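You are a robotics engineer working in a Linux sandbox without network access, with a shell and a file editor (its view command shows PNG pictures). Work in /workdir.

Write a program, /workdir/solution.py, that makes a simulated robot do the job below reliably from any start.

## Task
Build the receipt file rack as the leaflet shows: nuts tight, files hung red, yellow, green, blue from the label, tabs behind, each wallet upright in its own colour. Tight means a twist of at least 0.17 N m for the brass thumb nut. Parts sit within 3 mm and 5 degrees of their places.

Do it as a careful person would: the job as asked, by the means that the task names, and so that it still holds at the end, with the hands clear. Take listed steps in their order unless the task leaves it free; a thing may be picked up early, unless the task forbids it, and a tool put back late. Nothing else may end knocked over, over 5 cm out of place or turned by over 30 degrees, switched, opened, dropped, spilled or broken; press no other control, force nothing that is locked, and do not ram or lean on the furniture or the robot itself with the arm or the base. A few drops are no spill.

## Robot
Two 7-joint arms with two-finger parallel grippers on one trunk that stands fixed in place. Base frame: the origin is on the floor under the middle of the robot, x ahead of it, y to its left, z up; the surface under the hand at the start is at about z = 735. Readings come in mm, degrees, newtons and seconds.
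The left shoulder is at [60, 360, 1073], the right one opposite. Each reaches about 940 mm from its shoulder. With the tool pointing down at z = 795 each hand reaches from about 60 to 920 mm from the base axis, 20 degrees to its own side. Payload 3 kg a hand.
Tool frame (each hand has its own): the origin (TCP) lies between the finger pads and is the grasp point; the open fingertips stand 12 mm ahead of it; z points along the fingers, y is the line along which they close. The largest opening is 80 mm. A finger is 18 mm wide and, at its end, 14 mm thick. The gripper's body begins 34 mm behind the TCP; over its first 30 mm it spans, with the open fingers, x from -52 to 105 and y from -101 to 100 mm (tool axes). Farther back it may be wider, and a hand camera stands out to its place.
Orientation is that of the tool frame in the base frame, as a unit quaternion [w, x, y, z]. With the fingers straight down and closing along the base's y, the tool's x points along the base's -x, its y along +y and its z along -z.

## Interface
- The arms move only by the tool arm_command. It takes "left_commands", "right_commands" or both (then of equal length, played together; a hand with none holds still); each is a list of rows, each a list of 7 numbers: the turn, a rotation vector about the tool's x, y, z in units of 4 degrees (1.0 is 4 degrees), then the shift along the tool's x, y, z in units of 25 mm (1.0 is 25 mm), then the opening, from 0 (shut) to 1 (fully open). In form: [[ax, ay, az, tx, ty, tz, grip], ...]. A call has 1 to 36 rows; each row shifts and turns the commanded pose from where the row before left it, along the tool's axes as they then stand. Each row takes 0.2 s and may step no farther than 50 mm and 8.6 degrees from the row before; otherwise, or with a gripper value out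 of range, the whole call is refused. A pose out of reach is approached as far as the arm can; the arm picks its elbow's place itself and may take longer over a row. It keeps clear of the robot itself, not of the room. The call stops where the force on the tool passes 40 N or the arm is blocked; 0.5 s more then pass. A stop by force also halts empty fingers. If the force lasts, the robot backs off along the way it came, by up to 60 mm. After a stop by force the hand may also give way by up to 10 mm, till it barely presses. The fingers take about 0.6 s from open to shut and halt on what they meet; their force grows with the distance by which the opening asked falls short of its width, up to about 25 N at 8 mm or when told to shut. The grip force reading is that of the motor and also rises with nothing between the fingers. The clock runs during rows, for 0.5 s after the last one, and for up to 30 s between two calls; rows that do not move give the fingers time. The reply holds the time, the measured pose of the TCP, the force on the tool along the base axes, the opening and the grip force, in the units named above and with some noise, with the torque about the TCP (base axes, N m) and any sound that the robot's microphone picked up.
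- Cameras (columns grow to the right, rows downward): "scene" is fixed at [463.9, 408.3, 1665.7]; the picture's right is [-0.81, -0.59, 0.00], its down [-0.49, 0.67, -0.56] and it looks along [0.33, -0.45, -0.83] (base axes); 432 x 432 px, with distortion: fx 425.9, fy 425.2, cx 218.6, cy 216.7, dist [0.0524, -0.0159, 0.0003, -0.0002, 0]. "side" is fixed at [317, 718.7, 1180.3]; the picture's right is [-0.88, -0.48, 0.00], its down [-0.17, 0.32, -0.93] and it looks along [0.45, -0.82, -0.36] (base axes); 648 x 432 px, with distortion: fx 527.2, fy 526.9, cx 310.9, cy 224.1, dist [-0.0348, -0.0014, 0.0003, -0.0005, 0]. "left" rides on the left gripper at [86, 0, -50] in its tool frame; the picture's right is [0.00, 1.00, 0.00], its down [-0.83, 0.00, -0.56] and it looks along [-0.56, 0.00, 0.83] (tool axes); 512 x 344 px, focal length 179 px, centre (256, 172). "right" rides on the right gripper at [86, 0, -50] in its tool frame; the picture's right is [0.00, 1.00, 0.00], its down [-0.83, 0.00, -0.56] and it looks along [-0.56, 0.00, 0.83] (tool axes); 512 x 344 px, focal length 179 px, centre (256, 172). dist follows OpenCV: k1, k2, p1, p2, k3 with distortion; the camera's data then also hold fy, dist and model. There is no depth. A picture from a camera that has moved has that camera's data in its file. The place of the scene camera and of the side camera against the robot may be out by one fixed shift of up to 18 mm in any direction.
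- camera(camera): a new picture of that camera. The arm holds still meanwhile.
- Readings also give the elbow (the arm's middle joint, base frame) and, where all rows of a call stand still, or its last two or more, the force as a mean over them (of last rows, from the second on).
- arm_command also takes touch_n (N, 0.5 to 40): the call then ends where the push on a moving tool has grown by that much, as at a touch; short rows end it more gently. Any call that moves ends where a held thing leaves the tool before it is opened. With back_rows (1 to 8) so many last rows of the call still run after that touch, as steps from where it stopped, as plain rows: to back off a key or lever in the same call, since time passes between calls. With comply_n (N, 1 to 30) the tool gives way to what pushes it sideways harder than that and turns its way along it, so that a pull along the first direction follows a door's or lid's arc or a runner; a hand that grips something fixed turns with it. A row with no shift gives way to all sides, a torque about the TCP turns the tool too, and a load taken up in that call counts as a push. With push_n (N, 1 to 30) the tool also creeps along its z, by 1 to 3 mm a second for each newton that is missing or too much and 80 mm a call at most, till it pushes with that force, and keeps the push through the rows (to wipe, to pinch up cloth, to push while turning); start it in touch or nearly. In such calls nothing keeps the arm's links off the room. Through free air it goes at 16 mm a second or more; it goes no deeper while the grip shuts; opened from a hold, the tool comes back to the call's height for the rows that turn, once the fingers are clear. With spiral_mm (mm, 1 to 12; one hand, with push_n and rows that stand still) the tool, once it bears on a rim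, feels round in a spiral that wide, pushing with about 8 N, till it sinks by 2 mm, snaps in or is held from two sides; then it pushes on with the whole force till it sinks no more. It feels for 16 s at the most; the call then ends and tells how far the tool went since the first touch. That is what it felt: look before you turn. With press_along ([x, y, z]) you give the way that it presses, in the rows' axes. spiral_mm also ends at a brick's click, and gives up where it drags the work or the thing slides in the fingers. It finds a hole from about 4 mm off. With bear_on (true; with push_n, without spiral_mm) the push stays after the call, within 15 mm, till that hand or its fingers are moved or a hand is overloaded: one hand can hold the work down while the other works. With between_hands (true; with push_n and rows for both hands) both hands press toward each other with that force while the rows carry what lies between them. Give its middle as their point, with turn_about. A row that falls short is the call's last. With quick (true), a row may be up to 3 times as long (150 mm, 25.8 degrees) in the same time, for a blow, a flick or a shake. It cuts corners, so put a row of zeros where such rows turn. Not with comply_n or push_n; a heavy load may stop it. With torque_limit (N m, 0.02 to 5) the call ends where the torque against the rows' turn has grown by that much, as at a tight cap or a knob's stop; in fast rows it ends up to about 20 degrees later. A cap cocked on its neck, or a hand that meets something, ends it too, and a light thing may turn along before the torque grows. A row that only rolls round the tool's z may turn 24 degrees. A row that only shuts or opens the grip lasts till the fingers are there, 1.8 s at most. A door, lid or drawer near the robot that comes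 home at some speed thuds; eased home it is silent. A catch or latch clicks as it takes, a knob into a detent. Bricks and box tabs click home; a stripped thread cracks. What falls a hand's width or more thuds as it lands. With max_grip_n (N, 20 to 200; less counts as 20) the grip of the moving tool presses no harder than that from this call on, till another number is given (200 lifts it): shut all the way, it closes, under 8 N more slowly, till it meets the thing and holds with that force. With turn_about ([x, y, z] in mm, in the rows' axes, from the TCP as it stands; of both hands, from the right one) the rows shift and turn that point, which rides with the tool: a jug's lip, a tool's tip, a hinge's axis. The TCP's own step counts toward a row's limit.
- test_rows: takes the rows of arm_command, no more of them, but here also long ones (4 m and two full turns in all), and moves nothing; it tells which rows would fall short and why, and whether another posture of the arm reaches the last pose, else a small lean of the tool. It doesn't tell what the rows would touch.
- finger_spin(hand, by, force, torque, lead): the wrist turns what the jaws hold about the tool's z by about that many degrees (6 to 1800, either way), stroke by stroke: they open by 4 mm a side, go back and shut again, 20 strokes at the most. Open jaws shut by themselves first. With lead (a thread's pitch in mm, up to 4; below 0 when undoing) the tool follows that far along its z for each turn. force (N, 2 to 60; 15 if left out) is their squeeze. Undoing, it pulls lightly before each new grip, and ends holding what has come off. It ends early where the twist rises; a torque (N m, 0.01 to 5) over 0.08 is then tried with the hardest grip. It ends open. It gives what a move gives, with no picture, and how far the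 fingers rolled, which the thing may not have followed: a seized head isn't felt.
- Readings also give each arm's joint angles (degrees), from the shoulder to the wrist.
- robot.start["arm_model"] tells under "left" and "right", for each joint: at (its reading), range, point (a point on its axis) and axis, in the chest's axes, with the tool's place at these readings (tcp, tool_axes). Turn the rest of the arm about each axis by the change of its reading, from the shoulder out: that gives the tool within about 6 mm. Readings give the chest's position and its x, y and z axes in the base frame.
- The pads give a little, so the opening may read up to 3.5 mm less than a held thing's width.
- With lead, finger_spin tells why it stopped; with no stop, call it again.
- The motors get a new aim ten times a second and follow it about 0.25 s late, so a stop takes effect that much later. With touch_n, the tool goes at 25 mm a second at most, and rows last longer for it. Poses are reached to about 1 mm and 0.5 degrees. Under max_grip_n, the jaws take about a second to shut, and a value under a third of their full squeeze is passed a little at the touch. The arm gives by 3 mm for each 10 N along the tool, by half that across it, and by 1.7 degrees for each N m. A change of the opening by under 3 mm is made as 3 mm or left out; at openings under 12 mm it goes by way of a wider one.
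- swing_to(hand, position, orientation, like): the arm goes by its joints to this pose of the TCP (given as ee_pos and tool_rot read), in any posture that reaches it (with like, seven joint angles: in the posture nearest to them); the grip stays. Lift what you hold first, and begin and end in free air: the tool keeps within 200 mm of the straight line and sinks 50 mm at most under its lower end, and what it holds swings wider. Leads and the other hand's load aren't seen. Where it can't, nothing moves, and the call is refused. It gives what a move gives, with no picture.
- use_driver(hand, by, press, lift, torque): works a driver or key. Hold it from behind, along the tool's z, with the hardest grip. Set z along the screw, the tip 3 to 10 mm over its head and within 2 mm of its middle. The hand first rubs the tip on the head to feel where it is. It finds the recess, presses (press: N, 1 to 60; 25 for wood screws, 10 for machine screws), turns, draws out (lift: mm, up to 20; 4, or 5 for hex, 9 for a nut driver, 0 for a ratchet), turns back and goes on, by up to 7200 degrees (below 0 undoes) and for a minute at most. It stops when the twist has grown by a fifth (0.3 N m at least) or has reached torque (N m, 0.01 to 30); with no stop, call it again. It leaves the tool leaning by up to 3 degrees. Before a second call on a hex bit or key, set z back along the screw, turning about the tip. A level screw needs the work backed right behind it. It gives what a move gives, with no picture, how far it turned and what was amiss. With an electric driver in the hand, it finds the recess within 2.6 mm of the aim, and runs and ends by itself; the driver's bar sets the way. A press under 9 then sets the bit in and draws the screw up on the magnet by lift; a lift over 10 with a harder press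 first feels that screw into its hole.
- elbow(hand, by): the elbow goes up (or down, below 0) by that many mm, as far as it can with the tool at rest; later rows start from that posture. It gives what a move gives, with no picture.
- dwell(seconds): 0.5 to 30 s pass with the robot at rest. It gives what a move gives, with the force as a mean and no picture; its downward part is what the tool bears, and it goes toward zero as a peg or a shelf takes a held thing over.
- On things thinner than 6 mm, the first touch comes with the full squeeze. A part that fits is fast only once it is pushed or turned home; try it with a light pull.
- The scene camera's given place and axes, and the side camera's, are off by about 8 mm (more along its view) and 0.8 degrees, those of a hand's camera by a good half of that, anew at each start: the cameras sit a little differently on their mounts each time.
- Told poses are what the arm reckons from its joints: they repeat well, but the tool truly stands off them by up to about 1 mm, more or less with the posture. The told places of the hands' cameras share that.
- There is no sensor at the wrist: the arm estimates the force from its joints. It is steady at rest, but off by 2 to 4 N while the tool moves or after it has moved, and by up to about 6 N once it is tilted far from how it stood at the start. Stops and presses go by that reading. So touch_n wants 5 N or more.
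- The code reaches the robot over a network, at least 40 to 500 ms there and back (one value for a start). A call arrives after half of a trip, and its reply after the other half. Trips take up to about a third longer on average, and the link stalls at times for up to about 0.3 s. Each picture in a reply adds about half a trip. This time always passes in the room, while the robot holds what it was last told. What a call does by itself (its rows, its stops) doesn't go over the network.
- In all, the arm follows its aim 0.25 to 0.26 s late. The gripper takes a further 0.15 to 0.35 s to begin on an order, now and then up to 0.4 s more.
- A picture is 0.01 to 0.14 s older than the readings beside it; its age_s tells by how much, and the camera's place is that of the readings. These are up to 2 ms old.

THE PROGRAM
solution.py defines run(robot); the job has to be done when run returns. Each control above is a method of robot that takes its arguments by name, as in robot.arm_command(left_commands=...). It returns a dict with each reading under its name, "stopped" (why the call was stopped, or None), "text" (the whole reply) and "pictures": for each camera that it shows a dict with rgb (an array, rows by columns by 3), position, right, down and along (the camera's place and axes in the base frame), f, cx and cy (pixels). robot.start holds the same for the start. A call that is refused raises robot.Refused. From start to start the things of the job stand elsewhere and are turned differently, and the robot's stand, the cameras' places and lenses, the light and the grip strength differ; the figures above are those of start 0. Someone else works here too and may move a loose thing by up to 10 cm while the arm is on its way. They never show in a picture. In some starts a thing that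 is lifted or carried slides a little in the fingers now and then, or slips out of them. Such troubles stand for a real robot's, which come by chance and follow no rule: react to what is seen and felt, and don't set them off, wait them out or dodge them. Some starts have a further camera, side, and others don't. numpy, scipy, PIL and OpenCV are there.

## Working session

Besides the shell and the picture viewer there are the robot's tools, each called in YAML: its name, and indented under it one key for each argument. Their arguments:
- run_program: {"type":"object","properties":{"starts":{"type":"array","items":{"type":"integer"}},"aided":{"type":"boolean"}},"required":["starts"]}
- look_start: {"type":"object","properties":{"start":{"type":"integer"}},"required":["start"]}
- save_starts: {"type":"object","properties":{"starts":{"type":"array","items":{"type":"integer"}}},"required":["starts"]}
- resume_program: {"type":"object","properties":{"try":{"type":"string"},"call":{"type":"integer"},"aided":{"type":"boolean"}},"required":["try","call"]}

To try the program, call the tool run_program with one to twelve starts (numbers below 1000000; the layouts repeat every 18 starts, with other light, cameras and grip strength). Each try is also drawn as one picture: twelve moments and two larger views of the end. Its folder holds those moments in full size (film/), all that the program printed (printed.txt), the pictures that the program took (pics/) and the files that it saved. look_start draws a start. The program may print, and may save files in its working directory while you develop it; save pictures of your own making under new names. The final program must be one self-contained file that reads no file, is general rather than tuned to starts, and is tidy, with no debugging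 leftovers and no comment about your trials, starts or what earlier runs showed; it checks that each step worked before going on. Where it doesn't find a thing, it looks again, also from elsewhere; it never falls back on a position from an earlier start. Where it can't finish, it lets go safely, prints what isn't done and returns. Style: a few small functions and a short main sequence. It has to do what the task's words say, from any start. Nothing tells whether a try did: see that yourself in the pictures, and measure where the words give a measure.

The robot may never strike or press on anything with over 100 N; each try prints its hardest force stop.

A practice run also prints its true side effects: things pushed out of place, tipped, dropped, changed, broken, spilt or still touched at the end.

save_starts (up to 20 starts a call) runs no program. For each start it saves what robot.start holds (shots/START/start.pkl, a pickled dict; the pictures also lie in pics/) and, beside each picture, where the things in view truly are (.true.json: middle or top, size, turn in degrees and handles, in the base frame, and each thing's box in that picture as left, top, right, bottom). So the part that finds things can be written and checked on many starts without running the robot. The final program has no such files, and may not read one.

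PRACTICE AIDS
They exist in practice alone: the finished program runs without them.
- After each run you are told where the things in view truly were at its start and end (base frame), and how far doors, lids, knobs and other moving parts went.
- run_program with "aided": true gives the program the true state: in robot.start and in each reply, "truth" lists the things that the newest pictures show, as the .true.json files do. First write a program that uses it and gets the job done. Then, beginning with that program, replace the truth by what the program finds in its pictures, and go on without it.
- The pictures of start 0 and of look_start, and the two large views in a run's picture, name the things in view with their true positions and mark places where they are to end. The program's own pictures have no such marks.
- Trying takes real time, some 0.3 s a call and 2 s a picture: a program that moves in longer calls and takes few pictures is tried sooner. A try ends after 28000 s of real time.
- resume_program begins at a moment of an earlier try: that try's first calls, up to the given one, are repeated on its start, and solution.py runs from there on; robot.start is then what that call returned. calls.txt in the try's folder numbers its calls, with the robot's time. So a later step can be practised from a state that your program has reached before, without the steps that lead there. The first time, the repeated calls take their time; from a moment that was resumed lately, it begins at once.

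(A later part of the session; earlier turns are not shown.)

```bash
cd /workdir && cat src/20_vision.py
```

```text
# ---------------------------------------------------------------- pictures

# A tone is the way in which the colour changes when an edge is crossed into a part.
BRIGHT = vec(1, 1, 1) / 3
DARK = -BRIGHT
WARM = vec(.7, 0, -.7)
PAPER = vec(0, .5, .5)
COOL = vec(-.3, 0, 1)
ANY = vec(0, 0, 0)

# Hue, its spread, and the range of saturation of each material.
COLOURS = {"wood": (29, 9, .35, .85), "granite": (40, 14, .15, .42), "brass": (43, 8, .5, 1.),
           "red": (2, 14, .4, 1.), "yellow": (45, 9, .5, 1.), "green": (131, 30, .25, 1.),
           "blue": (218, 22, .35, 1.)}


def sample(image, pixels):
    pixels = np.clip(pixels, -9, 999).astype(np.float32)
    return cv2.remap(image, pixels[..., 0], pixels[..., 1], cv2.INTER_CUBIC, borderMode=cv2.BORDER_REPLICATE)


class View:
    """A picture of a hand camera, with the camera's corrected place."""

    def __init__(self, picture, mount, white, tool, opening):
        self.rgb = (picture["rgb"] / white).astype(np.float32)
        self.focal, self.centre = picture["f"], vec(picture["cx"], picture["cy"]) - .5
        self.told = np.eye(4)
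        self.told[:3] = np.column_stack([picture[k] for k in ("right", "down", "along", "position")])
        self.tool, self.opening, self.blocks = tool, opening, []
        self.remount(mount)

    def remount(self, mount):
        self.camera = self.told @ pose(*mount)
        self.eye = at(self.camera)

    def project(self, points):
        local = (points - self.eye) @ self.camera[:3, :3]
        return self.centre + self.focal * local[..., :2] / np.maximum(local[..., 2:], 1.)

    def shows(self, points):
        """Which points lie within the picture and are not behind a finger or a known part."""
        pixels = self.project(points)
        seen = np.all((pixels > 2) & (pixels < vec(*self.rgb.shape[1::-1]) - 3), axis=-1)
        eye, ends = apply(inv(self.tool), self.eye), apply(inv(self.tool), points)
        for x in (-9, 0, 9):
            share = (eye[0] - x) / np.maximum(eye[0] - ends[..., 0], 1e-6)
            cut = eye + share[..., None] * (ends - eye)
            side = np.abs(cut[..., 1]) - self.opening / 2 - np.clip(-.5 * (cut[..., 2] + 8), 0, 12)
            seen &= ~((share < 1) & (cut[..., 2] < 13.5) & (side > -1.5) & (side < 17))
        for shape, T in self.blocks:
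            eye, ends = apply(inv(T), self.eye), apply(inv(T), points)
            low, high = ((bound - eye) / (ends - eye + 1e-9)
                         for bound in (shape.min((0, 1)) - 1.5, shape.max((0, 1)) + 1.5))
            enter, leave = np.minimum(low, high).max(-1), np.maximum(low, high).min(-1)
            seen &= (enter > leave) | (enter > 1) | (leave < 0)
        return seen

    def likeness(self, colour):
        """For each pixel, from 0 to 1, how much it looks like a material; a half behind the fingers."""
        h, s, v = cv2.split(cv2.cvtColor(cv2.GaussianBlur(self.rgb, (0, 0), .7), cv2.COLOR_RGB2HSV))
        if colour == "metal":
            ground = cv2.morphologyEx(cv2.GaussianBlur(v, (0, 0), 1), cv2.MORPH_OPEN, np.ones((31, 31)))
            like = np.clip((v / (ground + 1) - 1.1) / .2, 0, 1) * np.clip((.22 - s) / .08, 0, 1)
        else:
            hue, spread, low, high = COLOURS[colour]
            like = (np.clip(3 - 2.5 * np.abs((h - hue + 180) % 360 - 180) / spread, 0, 1)
                    * np.clip((s - low) / .1 + .5, 0, 1) * np.clip((high - s) / .1 + 1, 0, 1)
                    * np.clip(v / 6 - 1, 0, 1))
            like = np.maximum(like, (v < 16) * cv2.dilate(cv2.blur(like, (3, 3)), np.ones((31, 31))))
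        pixels = np.dstack(np.meshgrid(np.arange(h.shape[1]), np.arange(h.shape[0])))
        rays = np.dstack([(pixels - self.centre) / self.focal, np.ones_like(h)])
        return np.where(self.shows(apply(self.camera, 500 * rays)), like, .5).astype(np.float32)

    def grey(self, points):
        """The camera's colour cast, from points that mostly lie on grey surfaces."""
        colours = sample(self.rgb, self.project(points)[None])[0][self.shows(points)] + 1
        colours /= colours.mean(1, keepdims=True)
        cast = np.median(colours, 0)
        for radius in (.2, .12, .07):
            cast = colours[np.linalg.norm(colours - cast, axis=1) < radius].mean(0)
        return cast


def line(a, b, inward, tone, count=6, trim=.12):
    """Edge samples from a to b. Each row holds a point, its tangent, the way inward and the tone."""
    a, b = vec(*a), vec(*b)
    points = a + np.linspace(trim, 1 - trim, count)[:, None] * (b - a)
    return np.hstack([points, np.tile(np.r_[unit(b - a), inward, tone], (count, 1))])


def rectangle(centre, half_x, half_y, tone, count=6, trim=.12):
    corners = [vec(*centre) + (i * half_x, j * half_y, 0) for i, j in ((1, 1), (-1, 1), (-1, -1), (1, -1))]
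    return np.vstack([line(a, b, np.cross(Z, unit(b - a)), tone, count, trim)
                      for a, b in zip(corners, corners[1:] + corners[:1])])


def circle(centre, radius, tone, count=12):
    angles = (np.arange(count) + .5) * 2 * np.pi / count
    out = np.column_stack([np.cos(angles), np.sin(angles), 0 * angles])
    return np.hstack([centre + radius * out, np.cross(Z, out), -out, np.tile(tone, (count, 1))])


def placed(edges, T):
    turn = T[:3, :3].T
    return np.hstack([apply(T, edges[:, :3]), edges[:, 3:6] @ turn, edges[:, 6:9] @ turn, edges[:, 9:]])


def contrast(change, tones):
    return np.where(tones.any(-1), np.sum(change * tones, -1), np.linalg.norm(change, axis=-1) / 2)


def find_edges(view, edges, span, faint=4.):
    """Searches across each edge sample: the normals, the places along them, and which were found."""
    points, tones = edges[:, :3], edges[:, 9:]
    pixels = view.project(points)
    along = unit(view.project(points + edges[:, 3:6]) - pixels)
    normal = along[:, ::-1] * (1, -1)
    normal *= np.sign(np.sum(normal * (view.project(points + edges[:, 6:9]) - pixels), 1))[:, None]
    steps = np.arange(-span - 1.5, span + 1.6, .5)
    colours = sum(sample(view.rgb, (pixels + k * along)[:, None] + steps[:, None] * normal[:, None])
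                  for k in (-1, 0, 1)) / 3
    rise = contrast(colours[:, 4:] - colours[:, :-4], tones[:, None])
    best, rows = np.argmax(rise[:, 1:-1], 1) + 1, np.arange(len(edges))
    before, peak, after = (rise[rows, best + k] for k in (-1, 0, 1))
    found = (peak > faint) & (peak >= before) & (peak >= after) & view.shows(points)
    offset = steps[2 + best] + .25 * (before - after) / np.minimum(before - 2 * peak + after, -1e-6)
    return normal, np.sum(normal * pixels, 1) + offset, found


def fit(views, model, doubt, spans=(5, 3, 2)):
    """Fits the numbers x of model(x, view) -> edges, which lie within about doubt of zero.

    Returns x and the share of the visible edge samples that the pictures bear out.
    """
    x, doubt = np.zeros(len(doubt)), vec(*doubt)
    for span in spans:
        marks = [find_edges(view, model(x, view), span) for view in views]

        def misses(x):
            pixels = [view.project(model(x, view)[:, :3]) for view in views]
            return np.concatenate([(np.sum(normal * p, 1) - place)[found]
                                   for p, (normal, place, found) in zip(pixels, marks)])

        miss = misses(x)
        slope = np.column_stack([(misses(x + d) - miss) / .02 for d in .02 * np.eye(len(x))])
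        step = np.zeros(len(x))
        for scale in span * vec(1, .5, .3, .2, .2, .2):
            weighted = slope.T / (1 + ((miss + slope @ step) / scale) ** 2) ** 2
            step = -np.linalg.solve(weighted @ slope + np.diag(.25 / doubt ** 2),
                                    weighted @ miss + .25 * x / doubt ** 2)
        x = x + step
    visible = sum(view.shows(model(x, view)[:, :3]).sum() for view in views)
    return x, np.sum(np.abs(misses(x)) < .8) / max(visible, 12)


def prism(footprint, height):
    """The top and the bottom corners of a part whose origin is the middle of its top."""
    return np.array([[(x, y, z) for x, y in footprint] for z in (0, -height)], float)


def box(length, width, height):
    return prism([(i * length / 2, j * width / 2) for i, j in ((1, 1), (-1, 1), (-1, -1), (1, -1))], height)


def ridges(shape):
    """Samples along all edges of a prism: point, tangent, and the normals of the two faces that meet."""
    (top, bottom), samples = shape, []
    sides = unit(np.cross(np.roll(top, -1, 0) - top, Z))
    for i in range(len(top)):
        for a, b, face in ((top[i - 1], top[i], Z), (bottom[i - 1], bottom[i], -Z), (top[i], bottom[i], sides[i])):
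            samples.append(line(a, b, sides[i - 1], face, int(np.clip(np.linalg.norm(b - a) / 4, 2, 20)), .06))
    return np.vstack(samples)


def bounding(ridge, eye):
    """Which samples of a prism's edges lie on its outline, from each place of the eye in the prism's frame."""
    first, second = (eye @ face.T > np.sum(ridge[:, :3] * face, 1) for face in (ridge[:, 6:9], ridge[:, 9:]))
    return first != second


def outline(shape, T, view):
    """The edges that bound a prism in a view, in the prism's own frame."""
    ridge = ridges(shape)
    ridge = ridge[bounding(ridge, apply(inv(T), view.eye))]
    return np.hstack([ridge[:, :6], -ridge[:, 6:9] - ridge[:, 9:], 0 * ridge[:, :3]])


def grid(*ranges):
    """All combinations of values from -half to half, for each (half, step)."""
    values = [np.arange(-(half // step), half // step + 1) * step for half, step in ranges]
    return np.stack(np.meshgrid(*values, indexing="ij"), -1).reshape(-1, len(ranges))


def poses(rows):
    """Many poses at once, from rows of the six numbers that pose takes."""
    T = np.tile(np.eye(4), (len(rows), 1, 1))
    T[:, :3, :3] = Rotation.from_euler("ZYX", rows[:, 3:] * (1, -1, 1), degrees=True).as_matrix()
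    T[:, :3, 3] = rows[:, :3]
    return T


def spread(T, points):
    """The points of a part in each of many poses."""
    return points @ T[:, :3, :3].transpose(0, 2, 1) + T[:, None, :3, 3]


def support(view, edges, T):
    """For each of many poses, from 0 to 1, how well the picture shows edges where a part's would lie."""
    middle, ahead, inside = (view.project(spread(T, edges[:, :3] + d)) for d in (0, edges[:, 3:6], edges[:, 6:9]))
    normal = unit(ahead - middle)[..., ::-1] * (1, -1)
    normal *= np.sign(np.sum(normal * (inside - middle), -1, keepdims=True))
    rise = contrast(sample(view.rgb, middle + normal) - sample(view.rgb, middle - normal), edges[:, 9:]).clip(0)
    return (rise / (rise + 13)).mean(1)


def fill(view, like, shape, T, margin, thinning=1):
    """For each of many poses, how full of its colour a prism is, and by how much fuller than its surroundings."""
    def filled(points):
        pixels = np.clip(np.rint(view.project(spread(T, points))), 0, vec(*like.shape[::-1]) - 1).astype(int)
        return like[pixels[..., 1], pixels[..., 0]]

    ridge = ridges(shape)[::thinning]
    outward = np.clip(ridge[:, 6:9] + ridge[:, 9:], -1, 1)
    full = filled(ridge[:, :3] - outward * np.minimum(margin, .35 * np.ptp(shape, axis=(0, 1)))).mean(1)
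    rim = bounding(ridge, np.einsum("nji,nj->ni", T[:, :3, :3], view.eye - T[:, :3, 3]))
    return full, full - np.average(filled(ridge[:, :3] + outward * margin), 1, rim + 1e-6)


def search(view, part, guess, ranges, pivot=np.eye(4)):
    """The pose near a guess at which a part best fills a patch of its colour and meets edges, and how full it is.

    The ranges are (half width, step) for x, y, z, yaw and pitch, in the part's frame.
    """
    like = view.likeness(part.colour)
    for _ in range(3):
        T, step = guess @ pivot @ poses(grid(*ranges, FIX)) @ inv(pivot), min(ranges[0][1], ranges[1][1])
        if len(T) > 3000:
            T = T[np.argsort(-fill(view, like, part.shape, T, max(1.5, step), 11)[0])[:max(3000, len(T) // 20)]]
        full, score = fill(view, like, part.shape, T, max(1.5, step))
        if step <= 1:
            edges = part.edges(guess, view)
            edges = edges[view.shows(apply(guess, edges[:, :3]))]
            score = score * (part.colour != "metal") + 2 * support(view, edges, T)
        guess = T[np.argmax(score)]
        ranges = [(min(half, step), step / 2) for half, step in ranges]
    return guess, full[np.argmax(score)]
```

```bash
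cd /workdir && cat src/30_job.py src/35_strays.py src/40_weight.py
```

```text
# ---------------------------------------------------------------- the kit

class Part:
    """A kind of part. Its origin is the middle of its top; the fingers close along its y.

    It is known in pictures by its colour and outline, or by the given edges. Its play is how far
    it is looked for in the fingers: along its x, along its z and in pitch.
    """

    def __init__(self, name, colour, shape, *marks, outlined=True, play=(4, 12, 12)):
        self.outlined = outlined
        self.name, self.colour, self.shape, self.marks, self.play = name, colour, shape, marks, play
        self.thickness = np.ptp(shape[..., 1])

    def edges(self, T, view):
        return np.vstack([*self.marks, *[outline(self.shape, T, view)] * self.outlined])


MAT = 744.              # height of the mat on which the kit lies
FIX = (0, 1)            # a range that is not searched

# Places on the base, from the middle of its top; its label is toward -x.
SOCKETS = FAR_LEFT, NEAR_LEFT, FAR_RIGHT, NEAR_RIGHT = [vec(i * 82, j * 106, 0) for j in (1, -1) for i in (1, -1)]
POCKET = vec(30, 0, 0)
BASE_EDGES = np.vstack([np.delete(rectangle((0, 0, 0), 100, 125, WARM, 12, .05), np.s_[12:24], 0),
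                        *(rectangle(socket, 6.2, 6.2, (DARK - WARM) / 2, 3, .25) for socket in SOCKETS),
                        rectangle(POCKET, 25.7, 65.7, DARK, 8), rectangle((-84, 0, 0), 10.4, 40.4, PAPER)])

BASE = Part("base", "wood", box(200, 250, 22))
WEIGHT = Part("weight", "granite", box(130, 50, 30))
POST = Part("post", "metal", box(12, 12, 152),
            *(line((-6, y, 0), (-6, y, -140), -Y * y, ANY, 14, .01) for y in (-6, 6)),
            *(line((0, y, 3), (0, y, 12), -Y * y, DARK, 3) for y in (-3, 3)),
            line((-5, -2, 0), (-5, 2, 0), -Z, BRIGHT, 8), line((-6, -4, -152), (-6, 4, -152), Z, COOL, 8),
            outlined=False, play=(2, 24, 14))
RAIL = Part("rail", "metal", box(188, 14, 6), rectangle((0, 0, 0), 94, 7, ANY, 10, .06),
            *(circle((x, 0, 0), 3.9, DARK) for x in (-82, 82)), outlined=False, play=(7, 8, 4))


class Job:
    """The two arms and what is known of the rack."""

    def __init__(self, robot):
        self.robot, self.left, self.right = robot, Arm(self, robot, "left"), Arm(self, robot, "right")
        self.base, self.kit, self.fitted, self.loose = None, None, [], None

    def use(self, arm):
        """Clears the middle for one arm."""
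        park(self.left if arm is self.right else self.right)
        if abs(arm.joints[0]) > 70:
            park(arm)
        return arm


# ---------------------------------------------------------------- finding and handling parts

def park(arm):
    home = hand(480, arm.side * 350, 1040)
    if np.linalg.norm(at(arm.aim) - at(home)) > 5:
        arm.move(raised(arm.aim, 1000), home)
    if abs(arm.joints[0]) > 25:
        arm.unwind()


def reachable(arm, choices, tool=lambda T: T):
    """The first choice that the arm reaches with ease, or else the last."""
    return next((choice for choice in choices if arm.slack(tool(choice)) > 5), choices[-1])


def locate(view, part, guess, ranges):
    """The pose of a part that stands on a level surface near a guess, or None."""
    T, full = search(view, part, guess, ranges)
    edges = part.edges(T, view)
    x, share = fit([view], lambda x, _: placed(edges, T @ pose(x[0], x[1], 0, x[2])), (3, 3, 3), (3, 2, 1.5))
    T = T @ pose(x[0], x[1], 0, x[2])
    note("locate", part.name, view.call, six(T)[:4], full, share)  #dev
    return T if min(full, share) > .4 and full + share > 1.1 else None


def seek(arm, part, guess, ranges, stand):
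    """Looks for a part from a stand and, if need be, from beside it."""
    for aside in ((0, 0, 0), (-30, 50, 30), (-30, -50, 30)):
        arm.move(moved(stand, aside))
        T = locate(arm.look(), part, guess, ranges)
        if T is not None:
            return T
    raise Trouble(f"the {part.name} is not in sight")


def grasp(arm, part, T, grip, rise=20., thickness=None):
    """Comes down on a part with the hand at grip in the part's frame, and takes hold."""
    arm.move(moved(T @ grip, (0, 0, rise)), within=1.5)
    if arm.feel(T @ grip, 6, 5):
        raise Trouble(f"the fingers came down on the {part.name}")
    arm.shut(thickness or part.thickness)
    arm.part, arm.load = part, inv(grip)


def holding_at(arm, T):
    """The tool pose that puts the held part at T."""
    return T @ inv(arm.load)


def sight(arm):
    """Measures how the held part sits in the fingers; it may have slid down and turned since it was taken."""
    def refined(T, spans, slack=1.):
        edges = part.edges(T, view)
        x, share = fit([view], lambda x, _: placed(edges, T @ pivot @ pose(*x) @ inv(pivot)),
                       (along / 4, 1, slack * min(down, 10) / 3, .3, slack * pitch / 4, 1), spans)
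        return share + .06 * (slack < 1), T @ pivot @ pose(*x) @ inv(pivot)

    view, part, T, pivot = arm.look(), arm.part, arm.tool @ arm.load, pose(*at(inv(arm.load)))
    along, down, pitch = part.play
    found, _ = search(view, part, T @ pose(z=-down / 3), [(along, 1), FIX, (down * .8, 1), FIX, (pitch, 1)], pivot)
    share, T = max(refined(T, (3, 2, 2), .2), refined(T, (10, 6, 3, 2)), refined(T, (4, 3, 2)),
                   refined(found, (3, 2, 2)), key=lambda fit: fit[0])
    note("sight", part.name, view.call, six(inv(arm.tool @ arm.load) @ T), share)  #dev
    if share < .4:
        raise Trouble(f"the {part.name} cannot be made out in the fingers")
    arm.load = inv(arm.tool) @ T
    view.blocks.append((part.shape, T))
    return view


def probe(arm, point, pitch=15.):
    """Lowers the shut fingertips on a point and tells by how much the surface lies higher."""
    touch = hand(*point + (0, 0, 12 * np.cos(np.radians(pitch)) + 9 * np.sin(np.radians(pitch))), 0, pitch)
    arm.grip = 0.
    arm.move(raised(touch, arm.aim[2, 3]), moved(touch, (0, 0, 14)), within=1.5)
    if not arm.feel(moved(touch, (0, 0, -9)), 5, 2):
        raise Trouble("a part is not where it was seen")
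    return arm.tool[2, 3] - touch[2, 3]


def drag(arm, top, by, force):
    """Slides a flat part toward the robot under the shut fingertips."""
    probe(arm, top, 25)
    arm.press(arm.aim, force)
    arm.press(moved(arm.aim, (-by, 0, 0)), force)
    arm.glide(moved(arm.aim, (0, 0, 10)), moved(arm.aim, (0, 0, 120)))


# ---------------------------------------------------------------- the base

def calibrate(job, arm):
    """Finds the base and, from several views of it, how the hand camera sits on its mount."""
    arm.grip = 80.
    job.use(arm).move(raised(arm.aim, 1000), hand(580, arm.side * 20, 1060))
    arm.white = arm.look().grey(vec(650, 0, MAT) + grid((70, 4), (500, 4), FIX))
    base = job.base
    if base is None:
        base = seek(arm, BASE, pose(780, 0, MAT + 22), [(150, 10), (200, 10), FIX, (30, 6), FIX], arm.aim)
    views = []
    for x, y, z, yaw, pitch in ((-120, 50, 200, 0, 0), (-80, 90, 200, -90, 0), (-130, 30, 210, 45, 0),
                                (-60, 20, 200, 0, 35), (-90, 20, 95, 0, 10)):
        arm.move(hand(*at(base) + (x, arm.side * y, z), arm.side * yaw, pitch))
        views.append(arm.look())

    def model(x, view):
        view.remount(x[:6])
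        return placed(BASE_EDGES, moved(base @ pose(*x[6:10]), x[10:].reshape(-1, 3)[views.index(view)]))

    x, share = fit(views, model, (5, 5, 5, .5, .5, .5, 20, 20, .7, 5) + 15 * (.3,), (12, 8, 5, 3, 2, 2))
    note("calibrate", x[:10], share)  #dev
    if share < .6:
        job.base = None
        raise Trouble("the pictures of the base do not agree")
    seen = base @ pose(*x[6:10])
    if job.base is None or np.linalg.norm(x[6:8]) > 4:
        job.base = job.kit = moved(seen, (0, 0, -x[8]))
    arm.mount, arm.bias = x[:6], at(seen) - at(job.base)
    arm.aim = moved(arm.aim, -arm.bias)


def find_base(job, view, doubt=10.):
    """Corrects the base's pose from a view."""
    view.blocks += [(part.shape, job.base @ T) for part, T in job.fitted]
    x, share = fit([view], lambda x, _: placed(BASE_EDGES, job.base @ pose(*x)),
                   (doubt, doubt, .05, doubt / 2), (min(8, 2 * doubt), 4, 3, 2, 2))
    note("base", view.call, six(job.base @ pose(*x))[:4], share)  #dev
    if share < .5:
        raise Trouble("the base is not where it was")
    job.base = job.base @ pose(*x)


def draw_base(job):
    """Pulls the base up to the rests of the rails, which brings its rear within reach."""
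    arm = job.use(job.left if job.base[1, 3] > 0 else job.right)
    arm.grip = 80.
    inside = job.base @ hand(*POCKET + (-6, 0, 5), 0, 18)
    arm.move(moved(inside, (-60, 0, 100)), moved(inside, (0, 0, 20)))
    if arm.feel(inside):
        raise Trouble("the fingers missed the pocket")
    arm.feel(moved(inside, (-43, 0, 0)), 20)
    job.base = moved(job.base, (min(0, arm.tool[0, 3] - inside[0, 3] + 12.5), 0, 0))
    arm.move(moved(arm.aim, (4, 0, 0)), moved(arm.aim, (4, 0, 30)), job.base @ hand(-70, 0, 110, 0, 10))
    find_base(job, arm.look())


# ---------------------------------------------------------------- parts that have slipped

def survey(job, near):
    """Three views of the place around a point."""
    arm, views = job.use(job.left if near[1] > job.kit[1, 3] else job.right), []
    arm.grip = 80.
    for back, aside, pitch in ((110, -90, 0), (210, 0, 15), (110, 90, 0)):
        y = max(near[1] + aside, job.kit[1, 3] - 440)
        stands = [hand(max(x, 470), y, 1010, 0, pitch) for x in near[0] - back - np.arange(0, 300, 20)]
        arm.move(raised(arm.aim, 1010), reachable(arm, stands))
        views.append(arm.look())
    return views


# ---------------------------------------------------------------- weight

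WEIGHT_GRIP = hand(-8, 0, -2, 0, 22)
HAND = np.array([(x, y, -37) for x in (-26, 26) for y in (-101, 101)] + [(-52, 0, -34), (105, 0, -45)])


def take_weight(job, arm):
    """Picks the weight up, after sliding it out from before the wallets where they hinder the hand."""
    clear = job.kit[0, 3] - 89
    T, wide = job.kit @ pose(-150, -330, 8), [(130, 6), (220, 6), FIX, (90, 9), FIX]
    arm.grip = 80.
    T = seek(arm, WEIGHT, T, wide, hand(560, T[1, 3], 1000))
    for _ in range(4):
        T = T if abs(yaw_of(T) + 15) < 90 else T @ pose(yaw=180)
        excess = apply(T @ WEIGHT_GRIP, HAND)[:, 0].max() - clear
        if excess > 3:
            arm.move(hand(*at(T) + (-20, 0, 130), 0, 15))
        else:
            arm.move(moved(T @ WEIGHT_GRIP, (0, 0, 160)), moved(T @ WEIGHT_GRIP, (0, 0, 90)))
        seen = seek(arm, WEIGHT, T, [(110, 5), (110, 5), FIX, (90, 9), FIX], arm.aim)
        if np.linalg.norm(at(seen) - at(T)) > 12 or abs(yaw_of(inv(T) @ seen)) > 8:
            arm.move(raised(arm.aim, 930))
        elif excess > 3:
            drag(arm, at(seen), excess + 4, 18)
            seen, arm.grip = moved(seen, (-excess, 0, 0)), 80.
        else:
            return grasp(arm, WEIGHT, seen, WEIGHT_GRIP)
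        T = seen
    raise Trouble("the weight cannot be got at")


def lower_weight(job, arm):
    """Dips one corner of the held weight into the pocket, nests it there, and levels the rest."""
    def corner(x, y, z, pitch, tip):
        return holding_at(arm, job.base @ pose(*POCKET + (x - 25.7, y - 65.7, z), 0, pitch)
                          @ pose(0, 0, 0, 90, tip) @ pose(65, -25, 30))

    arm.move(corner(3, 4, 20, 8, 3), corner(3, 4, 7, 8, 3), step=25)
    sight(arm)
    arm.move(corner(3, 4, 5, 8, 3), within=1.5)
    if arm.feel(corner(3, 4, -4, 8, 3)):
        return
    arm.glide(corner(3, -1, -4, 8, 3), corner(3, -.5, -4, 8, 0), corner(-.7, -.5, -4, 8, 0), step=2, turn=1)
    pitch = reachable(arm, (2, 3, 4, 5, 6, 7, 8), lambda pitch: corner(0, 0, -11, pitch, 0))
    arm.feel(corner(-.3, 0, -10.5, pitch, 0), 8, 1)
    arm.open(64)


def set_weight(job):
    arm = job.use(job.right)
    arm.move(job.base @ hand(-70, 0, 130, 0, 10))
    find_base(job, arm.look())
    arm.move(hand(560, job.base[1, 3] - 100, 1000))
    take_weight(job, arm)
    seat = job.base @ pose(*POCKET + (0, 0, 14), 90)
    lane = job.kit @ pose(-205, -40, 70)
    arm.glide(raised(arm.aim, lane[2, 3] - 33), step=15)
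    arm.glide(shifted_to(arm.aim, lane[0, 3], arm.aim[1, 3]), shifted_to(arm.aim, *at(lane)[:2]),
              shifted_to(holding_at(arm, moved(seat, (0, 0, 36))), lane[0, 3], lane[1, 3] + 60), step=25)
    for _ in range(3):
        lower_weight(job, arm)
        if arm.holding:
            continue
        arm.move(moved(arm.aim, (0, 0, 40)))
        arm.move(moved(seat @ hand(0, 0, 50, -90, 20), (-15, 0, 0)))
        high = probe(arm, at(seat) - (5, 0, 0), 20)
        note("weight high", high)  #dev
        arm.glide(moved(arm.aim, (0, 0, 40)))
        if abs(high) < 2.5:
            return job.fitted.append((WEIGHT, inv(job.base) @ seat))
        arm.grip = 80.
        lodged = moved(seat, (-3, 0, 8)) @ pose(roll=-12)
        arm.move(moved(lodged @ WEIGHT_GRIP, (0, 0, 40)))
        grasp(arm, WEIGHT, lodged, WEIGHT_GRIP)
        arm.glide(moved(arm.aim, (0, 0, 25)), step=5)
    raise Trouble("the weight does not go into its pocket")
```

```bash
cd /workdir && cat src/50_posts.py src/55_rails.py src/60_nuts.py
```

```text
# ---------------------------------------------------------------- posts

POST_GRIP = hand(0, 0, -11, 0, 28)
POST_TOP = 136.         # of a fitted post's square part, above the base


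def take_post(arm, T):
    """Takes the post that stands about at T with its lowest part hidden, and lifts it clear."""
    arm.grip = 40.
    arm.move(raised(arm.aim, 950), raised(moved(T @ POST_GRIP, (-35, 0, 0)), 950))
    arm.move(moved(T @ POST_GRIP, (-35, 0, 10)))
    view = arm.look()
    edges = POST.edges(T, view)[:-4]
    x, share = fit([view], lambda x, _: placed(edges, T @ pose(x[0], x[1], 0, 0, x[2], x[3])),
                   (1.5, 4, .4, .4), (6, 4, 3, 2))
    note("post", view.call, x, share)  #dev
    if share < .62:
        raise Trouble("no post stands where one was expected")
    T = T @ pose(x[0], x[1])
    arm.move(T @ POST_GRIP, within=1.2)
    arm.shut(POST.thickness)
    arm.part, arm.load = POST, inv(POST_GRIP)
    arm.glide(moved(arm.aim, (0, 0, 18)), step=5)
    arm.glide(raised(arm.aim, MAT + 188))


def plant_post(job, arm, socket):
    def above(height):
        return holding_at(arm, job.base @ pose(*socket + (0, 0, 152 + height)))

    arm.move(above(25), above(8), step=30)
    for _ in range(3):
        find_base(job, sight(arm), 2)
        arm.move(above(3), within=1)
        if arm.feel(above(-14), 5, 2):
            arm.press(arm.aim, 10, spiral_mm=3)
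        arm.press(arm.aim, 15)
        rest = arm.tool[2, 3] - above(-16)[2, 3]
        note("post rest", rest)  #dev
        if abs(rest) < 2.5:
            arm.open(34)
            arm.glide(moved(arm.aim, (-10, 0, 55)))
            return
        arm.move(above(8))
    raise Trouble("a post does not go into its socket")


def set_post(job, index, socket):
    """The far left socket is out of the right arm's reach, so its post goes by way of the near one."""
    arm = job.use(job.right)
    take_post(arm, job.kit @ pose(55 * index - 80, -182, POST_TOP - 6))
    plant_post(job, arm, NEAR_LEFT if socket is FAR_LEFT else socket)
    if socket is FAR_LEFT:
        arm = job.use(job.left)
        take_post(arm, job.base @ pose(*NEAR_LEFT + (0, 0, POST_TOP)))
        plant_post(job, arm, socket)
    job.fitted.append((POST, pose(*socket + (0, 0, POST_TOP))))


# ---------------------------------------------------------------- rails

RAIL_GRIP = hand(0, 0, 0)
RAIL_TOP = POST_TOP + 6


def take_rail(job, arm, back):
    """Takes the rail that lies so far back on the rests, after sliding it away from the base if need be."""
    T, clear = job.kit @ pose(back - 190, 0, -8, -90 * arm.side), job.base[0, 3] - 144
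    arm.grip = 26.
    arm.move(raised(arm.aim, 980), raised(T @ RAIL_GRIP, 980))
    for _ in range(3):
        T = seek(arm, RAIL, T, [(30, 3), (21, 3), FIX, (12, 3), FIX], T @ hand(0, 0, 110))
        if T[0, 3] < clear + 6:
            grasp(arm, RAIL, T, RAIL_GRIP)
            arm.glide(moved(arm.aim, (0, 0, 12)), step=6)
            return arm.glide(moved(arm.aim, (0, 0, 190)), step=30)
        arm.move(hand(*at(T) + (-50, 0, 210), -90 * arm.side), hand(*at(T) + (-40, 0, 210), 0, 25),
                 hand(*at(T) + (-40, 0, 60), 0, 25))
        drag(arm, at(T), T[0, 3] - clear, 6)
        T, arm.grip = shifted_to(T, clear, T[1, 3]), 26.
        arm.move(raised(arm.aim, 980), raised(T @ RAIL_GRIP, 980))
    raise Trouble("a rail cannot be got at")


def lay_rail(job, arm):
    seat = pose(0, 106 * arm.side, RAIL_TOP)

    def above(height):
        return holding_at(arm, job.base @ moved(seat, (0, 0, height)))

    arm.move(above(50), above(19))
    for _ in range(3):
        find_base(job, sight(arm), 2)
        arm.move(above(16), within=1)
        if arm.feel(above(1), 5, 2):
            arm.press(arm.aim, 10, spiral_mm=2)
        arm.press(arm.aim, 10)
        rest = arm.tool[2, 3] - above(0)[2, 3]
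        note("rail rest", rest)  #dev
        if abs(rest) < 2:
            arm.open(30)
            arm.glide(moved(arm.aim, (0, 0, 40)))
            return job.fitted.append((RAIL, seat))
        arm.move(above(19))
    raise Trouble("a rail does not go over its studs")


def set_rail(job, arm, back):
    take_rail(job, job.use(arm), back)
    lay_rail(job, arm)


# ---------------------------------------------------------------- nuts

NUT = Part("nut", "brass", prism(circle(0, 11, ANY, 24)[:, :2], 10.5),      # as seen from its -x
           circle(0, 11, ANY, 24), circle(-10.5 * Z, 11, ANY, 24)[[7, 8, 9, 14, 15, 16]],
           circle(-14 * Z, 6.5, ANY, 16)[5:11], *(line((-1, y, 0), (-1, y, -10), -Y * y, ANY, 4) for y in (-11, 11)),
           outlined=False, play=(.4, 8, .9))
NUT_SEAT = RAIL_TOP + 14        # top of a tight nut
THREAD = 6.2                    # length of the thread that a nut runs down, at 1 mm a turn
LEAN = 25.                      # pitch of the hand with which the far nuts are within reach


def nut_grip(yaw=0., pitch=LEAN):
    return hand(0, 0, 2.5, yaw, pitch)


def take_nut(arm, T, ranges):
    arm.grip = 36.
    arm.move(raised(arm.aim, 960), hand(590, T[1, 3], 960))
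    T = seek(arm, NUT, T, ranges, hand(590, T[1, 3], 930))
    T = seek(arm, NUT, T, [(10, 2), (10, 2), FIX, FIX, FIX], moved(T @ nut_grip(), (0, 0, 60)))
    grasp(arm, NUT, pose(*at(T)), nut_grip())


def fetch_nut(job, arm):
    """The nuts lie on the left. For the right arm, the left one puts a nut down between the rests."""
    take_nut(job.use(job.left), job.kit @ pose(-170, 290, -8), [(40, 4), (130, 4), FIX, FIX, FIX])
    if arm is job.right:
        T = job.kit @ pose(-170, 0, -8)
        job.left.glide(moved(job.left.aim, (0, 0, 25)), holding_at(job.left, moved(T, (0, 0, 25))),
                       holding_at(job.left, moved(T, (0, 0, 10))), step=25)
        job.left.feel(holding_at(job.left, moved(T, (0, 0, -3))))
        job.left.open(36)
        take_nut(job.use(arm), T, [(20, 4), (20, 4), FIX, FIX, FIX])
    arm.glide(raised(arm.aim, 960), step=30)


def wrench(job, arm, socket, height, share, pitch):
    """The hand on a nut at that height, at a share from 1 to -1 of the widest stroke that it reaches."""
    point = apply(job.base, socket + (0, 0, height))
    heading = np.degrees(np.arctan2(*(point - arm.shoulder)[1::-1]))
    swing = reachable(arm, range(60 if pitch else 90, 19, -2), lambda swing: pose(*point) @ nut_grip(heading + swing, pitch))
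    return pose(*point) @ nut_grip(heading + share * swing, pitch)


def stroke(arm, end, back):
    """Grips, turns to the end pose, lets go and turns back; all about the upright through the nut."""
    rows, turn = [], 8.5 if end[2, 2] > -.99 else 20
    for grip, target in ((0., arm.aim), (0., end), (0., end), (32., end), (32., back)):
        arm.grip = grip
        rows += arm.rows([target], turn=turn)
    arm.part_with()
    if arm.send(rows):
        raise Trouble("the hand met something while it turned a nut")


def nut_height(job, arm, socket, height):
    """Measures how high a nut stands on its stud."""
    view = arm.look()
    T, full = search(view, NUT, pose(*apply(job.base, socket + (0, 0, height)), yaw_of(arm.tool)),
                     [FIX, (2, 1), (6, 1), FIX, FIX])
    edges = NUT.edges(T, view)
    x, share = fit([view], lambda x, _: placed(edges, T @ pose(*x)), (.08, 1, 1), (3, 2, 1.5))
    note("nut", view.call, at(inv(job.base) @ T @ pose(*x)) - socket, full, share)  #dev
    if full < .6 or share < .4:
        raise Trouble("the nut is not on its stud")
    return at(inv(job.base) @ T @ pose(*x))[2]


def twist(arm):
    """Turns the nut on in small steps, and measures the most that it holds against the fingers."""
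    arm.shut(NUT.thickness)
    arm.holding, readings = False, []
    for _ in range(8):
        arm.glide(about(at(arm.aim), -5 * Z) @ arm.aim)
        readings.append(arm.torque @ arm.tool[:3, 2])
    arm.open(32)
    note("twist", vec(*readings), arm.torque @ arm.tool[:3, 2])  #dev
    return (arm.torque @ arm.tool[:3, 2] - min(readings)) / -arm.tool[2, 2]


def start_nut(job, arm, socket):
    """Sets the held nut on its stud and gives it a first turn."""
    def hold(height, share):
        return moved(wrench(job, arm, socket, NUT_SEAT + THREAD + height, share, LEAN), (0, 0, slid))

    slid = 0
    arm.move(hold(35, 0), hold(14, 0))
    find_base(job, sight(arm), 2)
    slid = at(inv(arm.load) @ inv(nut_grip()))[2]
    arm.move(hold(5, .8), within=1)
    arm.feel(hold(-4, .8), 5, 2)
    note("nut on", at(inv(job.base) @ arm.tool @ arm.load) - socket, slid)  #dev
    stroke(arm, hold(-.5, -1), hold(0, 0))


def tighten(job, arm, socket):
    """Runs a nut down its stud, till it sits on the rail and holds the twist."""
    height, pitch = NUT_SEAT + THREAD, LEAN if socket[0] > 0 else 0

    def hold(share):
        return wrench(job, arm, socket, height, share, pitch)

    for _ in range(12):
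        arm.move(wrench(job, arm, socket, height, 0, LEAN))
        height = max(NUT_SEAT, nut_height(job, arm, socket, height))
        arm.move(hold(1), within=1.5)
        if height < NUT_SEAT + .7:
            for _ in range(2):
                stroke(arm, hold(-1), hold(1))
            if twist(arm) > .24:
                return arm.move(moved(arm.aim, (0, 0, 30)), hand(*at(arm.aim) + (-60, 0, 60), 0, 15))
        for _ in range(7):
            if height > NUT_SEAT + .2:
                height -= (yaw_of(hold(1)) - yaw_of(hold(-1))) / 360
                stroke(arm, hold(-1), hold(1))
    raise Trouble("a nut does not become tight")


def set_nut(job, socket):
    arm = job.left if socket[1] > 0 else job.right
    fetch_nut(job, arm)
    start_nut(job, arm, socket)
    tighten(job, arm, socket)
```

```bash
cd /workdir && cat src/70_files.py src/80_wallets.py src/90_main.py dev/hooks.py dev/cfg.py dev/env.py dev/dv.py dev/build.sh
```

```text
# ---------------------------------------------------------------- files

PLACES = {"blue": 51., "green": 17., "yellow": -17., "red": -51.}       # of the files along the rails
FILES = {colour: Part(colour + " file", colour, box(184, 30, 125), line((-90, -12, -20), (-90, 12, -20), -X, BRIGHT, 12))
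         for colour in PLACES}
FILE_TOP = RAIL_TOP + 7         # of a hung file's walls


def hung(x):
    return pose(x, 0, FILE_TOP, -90)


def find_in_row(arm, part, row):
    """Finds a file or a wallet among those that stand side by side about a pose."""
    arm.move(raised(arm.aim, 1000), row @ hand(-100, 0, 130, 0, 10))
    T = seek(arm, part, row, [(100, 5), (200, 4), FIX, (20, 5), FIX], arm.aim)
    return seek(arm, part, T, [(30, 3), (30, 3), FIX, (21, 3), FIX], pose(*at(T)) @ hand(-60, 0, 70, 0, 15))


def take_file(job, arm, part):
    """Pinches the file's rear wall; the foremost file, which has no room behind it, by its front wall."""
    arm.grip = 13.
    T = find_in_row(arm, part, job.kit @ pose(0, 300, 103))
    grip = hand(-15, -14 if part is FILES["red"] else 14, -3, 0, 10)
    arm.move(raised(T @ grip, arm.aim[2, 3]))
    grasp(arm, part, T, grip, 38, 2)
    arm.glide(moved(arm.aim, (0, 0, 15)), step=8)
    arm.glide(moved(arm.aim, (0, 0, 188)), step=25)


def over(job, arm, seat, height):
    """The tool pose that holds a part above its seat; its top leans toward the robot if the reach asks for that."""
    T = job.base @ moved(seat, (0, 0, height))
    foot = apply(T, arm.part.shape[1].mean(0))
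    return reachable(arm, [holding_at(arm, about(foot, -lean * Y) @ T) for lean in np.arange(0, 12, .5)])


def hang_file(job, arm, seat):
    arm.move(over(job, arm, seat, 157), step=25, turn=6)
    sight(arm)
    arm.move(over(job, arm, seat, 152), within=1.5)
    if arm.feel(over(job, arm, seat, 80), 5, 5) or arm.feel(over(job, arm, seat, 10), 5, 5):
        raise Trouble("a file does not go in between the rails")
    arm.move(arm.aim, within=1)
    arm.feel(over(job, arm, seat, -4), 5, 2)
    note("hang", six(inv(job.base) @ arm.tool @ arm.load))  #dev
    arm.open(10)
    arm.move(moved(arm.aim, (0, 0, 45)))


def see_file(job, arm, part, x):
    """The pose, on the base, of the file that hangs near x."""
    arm.move(raised(arm.aim, 975), job.base @ hand(x - 20, 0, FILE_TOP + 65, 0, 33))
    view = arm.look()
    T, full = search(view, part, job.base @ hung(x), [(4, 2), (16, 2), FIX, (4, 2), FIX])
    edges = part.edges(T, view)
    error, share = fit([view], lambda x, _: placed(edges, T @ pose(*x)), (2, 2, .05, 2, 1, .3), (3, 2, 1.5))
    note("file", view.call, six(inv(job.base) @ T @ pose(*error)), full, share)  #dev
    if full < .6 or share < .4:
        raise Trouble(f"the {part.name} does not hang on the rails")
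    return inv(job.base) @ T @ pose(*error)


def push_file(job, arm, start, end):
    """Slides a hung file back along the rails with the tips of the open fingers."""
    def touching(x):
        return job.base @ hand(x - 30, 0, FILE_TOP - 1, 0, 30)

    arm.grip = 80.
    arm.move(moved(touching(start - 10), (0, 0, 50)), touching(start - 10), within=1.5)
    arm.feel(touching(end), 8, 4)
    arm.glide(touching(end - 12))


def set_file(job, colour):
    arm, part, place = job.use(job.left), FILES[colour], PLACES[colour]
    arm.move(raised(arm.aim, 1000), job.base @ hand(-90, 0, 230, 0, 15))
    find_base(job, arm.look())
    take_file(job, arm, part)
    x = min(place, -45)
    hang_file(job, arm, hung(x))
    for _ in range(4):
        T = see_file(job, arm, part, x)
        if T[0, 3] > place - 1:
            return job.fitted.append((part, T))
        push_file(job, arm, T[0, 3], place)
        x = place
    raise Trouble(f"the {part.name} does not slide to its place")


# ---------------------------------------------------------------- wallets

WALLETS = {colour: Part(colour + " wallet", colour, box(164, 11, 136)) for colour in PLACES}
WALLET_TOP = FILE_TOP + 15      # of a wallet that stands in its file
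WALLET_GRIP = hand(-65, 0, 0, 0, 35)


def take_wallet(job, arm, part):
    arm.grip = 28.
    T = find_in_row(arm, part, job.kit @ pose(0, -320, 114))
    arm.move(raised(T @ WALLET_GRIP, arm.aim[2, 3]))
    grasp(arm, part, T, WALLET_GRIP, 25)
    arm.glide(moved(arm.aim, (0, 0, 20)), step=8)
    arm.glide(moved(arm.aim, (0, 0, 195)), step=25)


def file_wallet(job, arm, seat, clear):
    """Lowers the held wallet into its file, till the fingertips are just above a height."""
    start = over(job, arm, seat, 165)
    arm.move(moved(start, (-40, -50, 0)), start, step=25, turn=6)
    sight(arm)
    arm.move(over(job, arm, seat, 150), within=1.5)
    end = max(0, job.base[2, 3] + clear + 16.5 - over(job, arm, seat, 0)[2, 3])
    for height in np.linspace(150, end, 5)[1:]:
        if arm.feel(over(job, arm, seat, height), 5, 5):
            raise Trouble("a wallet does not go into its file")
    arm.move(arm.aim, within=.8)
    note("wallet", six(inv(job.base @ seat) @ arm.tool @ arm.load))  #dev
    arm.open(18)
    arm.move(moved(arm.aim, (0, 0, 45)))


def set_wallet(job, colour):
    arm = job.use(job.right)
    take_wallet(job, arm, WALLETS[colour])
    place = next(T for part, T in job.fitted if part is FILES[colour])
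    file_wallet(job, arm, pose(*at(place)[:2], WALLET_TOP, 90), FILE_TOP + 22 * (colour == "blue"))
    arm.look()  #dev


# ---------------------------------------------------------------- the job

def steps():
    return [("cal l", lambda job: calibrate(job, job.left)),
            ("cal r", lambda job: calibrate(job, job.right)),
            ("draw", draw_base),
            ("weight", set_weight),
            *((f"post {i + 1}", lambda job, i=i, socket=socket: set_post(job, i, socket))
              for i, socket in enumerate((FAR_LEFT, NEAR_LEFT, NEAR_RIGHT, FAR_RIGHT))),
            ("rail r", lambda job: set_rail(job, job.right, 0)),
            ("rail l", lambda job: set_rail(job, job.left, 47)),
            *((f"nut {i + 1}", lambda job, socket=socket: set_nut(job, socket))
              for i, socket in enumerate(SOCKETS)),
            *((f"{colour} file", lambda job, colour=colour: set_file(job, colour)) for colour in PLACES),
            *((f"{colour} wallet", lambda job, colour=colour: set_wallet(job, colour)) for colour in PLACES)]


def attempt(job, name, step):
    for _ in range(2):
        try:
            return step(job)
        except Trouble as trouble:
            print(f"{name}: {trouble}")
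            report(job)  #dev
            for arm in (job.left, job.right):
                if arm.holding:
                    raise
                arm.aim = arm.tool
                arm.open(min(80, arm.width + 10))
                arm.move(raised(arm.aim, 1000))
    if "file" not in name and "wallet" not in name:  #dev
        raise Trouble("too many tries")


# ---- dev hooks
import traceback, time as _time
RESUME=None; AT=None; FIRST=None; LAST=None; VERBOSE=False; STOPLEN=60
def experiment(job): pass
CALLS=[0]; _LOG=open('log.txt','w'); _P=print; _ELB=open('elbow.txt','w')
def note(*a):
    _P(f'[{CALLS[0]}]',*[np.round(x,2) if isinstance(x,(float,np.floating,np.ndarray)) else x for x in a],file=_LOG,flush=True)
def print(*a):
    _P(*a); note(*a)
class Counted:
    def __init__(s,r): s._r=r; s.start=r.start; s.Refused=r.Refused; s.last=r.start; s.truth={}
    def __getattr__(s,n):
        f=getattr(s._r,n)
        def g(**k):
            CALLS[0]+=1
            s.last=f(**k); return s.last
        return g
_send=Arm.send; DROP=[None,'']
def _logged(self,rows,**o):
    aim=self.aim
    if DROP[0] is not None and self.holding and not o and (DROP[1] in self.part.name):
        k=int(DROP[0]); DROP[0]-=len(rows)
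        if k<len(rows) and k<34:
            DROP[0]=None; note('INJECT',self.part.name,k,len(rows))
            cut=[list(r) for r in rows[:k+3]]; cut+=[[0]*7 for _ in range(k+3-len(cut))]
            for r in cut[k:k+2]: r[6]=min(1,(self.holding+10)/80)
            self.robot.arm_command(**{self.name+'_commands':cut}); rows=[[0]*7]+rows[k+3:]
            try: _send(self,rows[:1])
            except Trouble: self.aim=self.tool; raise
        else: DROP[0]=max(0,DROP[0])
    try: return _send(self,rows,**o)
    finally:
        r=self.robot.last
        print_=_P; print_(CALLS[0],self.name[0],six(self.tool@DOWN).round(0),'elbow',np.round(r[self.name+'_elbow']),'j',np.round(r[self.name+'_joint angles']),file=_ELB,flush=True)
        if VERBOSE or o or r['stopped']:
            note(' ',self.name[0],len(rows),' '.join(f'{k}={v}' for k,v in o.items() if k!='press_along'),'at',at(self.tool),'err',at(self.tool)-at(aim),turn_of(self.tool@inv(aim)).round(1),'f',self.force,'t',self.torque,'w',self.width,(r['stopped'] or '').replace('the force on the tool changed by as much as was asked','TOUCH').replace('stopped in ','')[:STOPLEN])
        extra=[l for l in r['text'].split('\n') if l.strip() and not l.startswith(('time_s','left_','right_','chest','left joints','right joints','stops so far')) and l[:40] not in (r['stopped'] or '')]
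        if extra: note('   TEXT',' | '.join(extra)[:400])
Arm.send=_logged
_look=Arm.look
def _kept(self,*a,**k):
    v=_look(self,*a,**k); v.call=CALLS[0]
    d=dict(v.__dict__); d['rgb']=d['rgb'].astype(np.float16)
    pickle.dump(dict(view=d,truth=self.robot.last.get('truth')),open(f'v{CALLS[0]}.pkl','wb'))
    return v
Arm.look=_kept
def report(job):
    note('  where',' <- '.join(f'{f.name}:{f.lineno}' for f in traceback.extract_tb(sys.exc_info()[2])[::-1][:7]))
    try:
        for a in (job.left,job.right):
            v=a.look(); note('REPORT view',a.name,v.call,six(a.tool@DOWN).round(0))
        r=job.robot.camera(camera='scene'); cv2.imwrite(f'scene{CALLS[0]}.png',r['pictures']['scene']['rgb'][...,::-1])
        pickle.dump(r.get('truth'),open(f'truth{CALLS[0]}.pkl','wb'))
    except Exception as e: note('report failed',repr(e))
def save(job,name):
    job.right.send(job.right.rows([job.right.aim]))
    st=dict(calls=CALLS[0],job={k:v for k,v in job.__dict__.items() if k not in('robot','left','right')},
            arms={h:{k:v for k,v in getattr(job,h).__dict__.items() if k not in('robot','job','view')} for h in('left','right')})
    _pk(open(f'ck_{name}.pkl','wb')).dump(st); note('== checkpoint',name,'call',CALLS[0],'t',job.robot.last['time_s'])
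def run(robot):
    robot=Counted(robot)
    if RESUME:
        st=_upk(open('/workdir/runs/'+RESUME+'.pkl','rb')).load(); CALLS[0]=st['calls']
        job=Job.__new__(Job); job.__dict__.update(st['job']); job.robot=robot; job.loose=None
        for h in('left','right'):
            a=Arm.__new__(Arm); a.__dict__.update(st['arms'][h]); a.robot=robot; a.job=job; a.joints=robot.start[h+'_joint angles']; setattr(job,h,a)
        if AT:
            CALLS[0]=AT
            for a in (job.left,job.right): a.read(robot.start); a.aim=a.tool; a.grip=a.width; a.holding=False
    else: job=Job(robot)
    try:
        S=steps(); names=[n for n,_ in S]
        if FIRST!='-':
            for i in range(names.index(FIRST) if FIRST else 0,names.index(LAST)+1 if LAST else len(S)):
                attempt(job,*S[i]); save(job,str(i))
        experiment(job)
    except Exception as e:
        note(' <- '.join(f'{f.name}:{f.lineno}' for f in traceback.extract_tb(e.__traceback__)[::-1][:6])); print('FAILED',repr(e)); report(job)
    save(job,'end')
LAST='weight'
def experiment(job):
    rng=np.random.default_rng(int(abs(job.left.mount[0])*1e5)); cases=[]
    def trial(part,lo,hi,f):
        DROP[:]=[rng.integers(lo,hi),part.name]; job.loose=None; k=DROP[0]
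        try: f(); note('no drop',part.name)
        except Trouble as e: note('T',e)
        DROP[0]=None
        for a in (job.left,job.right):
            if a.holding: a.open(a.width+10)
            a.aim=a.tool
        if job.loose is None: return
        views=survey(job,at(job.loose)); tr=job.robot.camera(camera='scene').get('truth')
        cases.append(dict(part=part.name,k=k,loose=job.loose,calls=[v.call for v in views],truth=tr,kit=job.kit,base=job.base))
        pickle.dump(cases,open('cases.pkl','wb'))
    def rail():
        take_rail(job,job.use(job.right),0); job.right.move(holding_at(job.right,job.base@pose(0,-106,RAIL_TOP+50)))
    def nut():
        fetch_nut(job,job.left); job.left.move(wrench(job,job.left,FAR_LEFT,200,0,LEAN))
    def post():
        take_post(job.use(job.right),job.kit@pose(-80,-182,130)); job.right.move(holding_at(job.right,job.base@pose(*NEAR_LEFT+(0,0,177))),step=30)
    def wallet(c):
        take_wallet(job,job.use(job.right),WALLETS[c]); job.right.move(moved(job.right.aim,(-20,60,0)),step=25)
    def file(c):
        take_file(job,job.use(job.left),FILES[c]); job.left.move(over(job,job.left,hung(-45),157),step=25,turn=6)
    trial(RAIL,3,13,rail); trial(POST,4,11,post); trial(NUT,3,12,nut)
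    for c in list(PLACES)[rng.integers(2):][::2]+['red']*0: trial(WALLETS[c],2,11,lambda:wallet(c))
    for c in list(PLACES)[rng.integers(2):][::2]: trial(FILES[c],3,14,lambda:file(c))
import glob as _g
for _f in sorted(_g.glob('/workdir/src/*.py'))+['/workdir/dev/dv.py']:
    exec(compile(open(_f).read(),_f,'exec'))
# dev helpers (appended after the src files)
import pickle, os, sys, glob
np.set_printoptions(precision=2,suppress=True,linewidth=200)
def load_view(f,mount=np.zeros(6)):
    d=pickle.load(open(f,'rb'))
    if 'view' in d:
        v=View.__new__(View); v.__dict__.update(d['view']); v.rgb=v.rgb.astype(np.float32); v.blocks=[]; return v
    T=np.eye(4); T[:3,:3]=d['R']; T[:3,3]=d['p']
    return View(d['pic'],mount,np.ones(3),T,80.)
def draw(v,E=None,s=3,box=None,gain=1.3,E2=None):
    im=cv2.resize(np.clip(v.rgb[...,::-1]*gain,0,255).astype(np.uint8),None,fx=s,fy=s,interpolation=cv2.INTER_CUBIC)
    for F,col in ((E,(0,255,255)),(E2,(255,0,255))):
        if F is None: continue
        u=v.project(F[:,:3]); ok=v.shows(F[:,:3])
        for p,o in zip(u,ok):
            if np.abs(p).max()<2000: cv2.circle(im,tuple(int(round(c*16)) for c in (p+.5)*s-.5),16,col if o else (0,0,255),-1,cv2.LINE_AA,4)
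    if box is not None:
        u=v.project(E[:,:3])
        lo=(np.clip(u.min(0)-box,0,None).astype(int)*s).astype(int); hi=((u.max(0)+box).astype(int)*s).astype(int)
        im=im[lo[1]:hi[1],lo[0]:hi[0]]
    return np.ascontiguousarray(im[::-1,::-1])
def sheet(ims,out='/workdir/v/a.png',cols=2,scale=1):
    ims=[cv2.resize(i,None,fx=scale,fy=scale,interpolation=cv2.INTER_AREA if scale<1 else cv2.INTER_CUBIC) for i in ims if i.size]
    h=max(i.shape[0] for i in ims); w=max(i.shape[1] for i in ims)
    W=np.zeros((h*((len(ims)+cols-1)//cols),w*min(cols,len(ims)),3),np.uint8)
    for i,im in enumerate(ims): W[h*(i//cols):h*(i//cols)+im.shape[0],w*(i%cols):w*(i%cols)+im.shape[1]]=im
    cv2.imwrite(out,W)
def six(T):
    a=Rotation.from_matrix(T[:3,:3]).as_euler('ZYX',degrees=True)
    return np.r_[at(T),a[0],-a[1],a[2]]
def note(*a): print(*[np.round(x,2) if isinstance(x,(float,np.floating,np.ndarray)) else x for x in a])
def V(run,n): return load_view(sorted(glob.glob(f'/workdir/runs/{run}*'))[-1]+f'/v{n}.pkl')
class _pk(pickle.Pickler):
    def persistent_id(s,o): return o.name if isinstance(o,Part) else None
class _upk(pickle.Unpickler):
    def persistent_load(s,n):
        L=[p for g in list(globals().values()) for p in (g.values() if isinstance(g,dict) else g if isinstance(g,list) else [g]) if isinstance(p,Part)]
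        return [p for p in L if p.name==n][0]
def CK(run,n): return _upk(open(sorted(glob.glob(f'/workdir/runs/{run}*'))[-1]+f'/ck_{n}.pkl','rb')).load()
#!/bin/bash
cd /workdir
if [ "$1" = final ]; then cat src/*.py | grep -v '#dev$' | python3 -c "import sys; print(sys.stdin.read().rstrip())" > solution.py
else cat src/*.py dev/dv.py dev/hooks.py dev/cfg.py > solution.py; fi
python3 -m py_compile solution.py && wc -l solution.py
```

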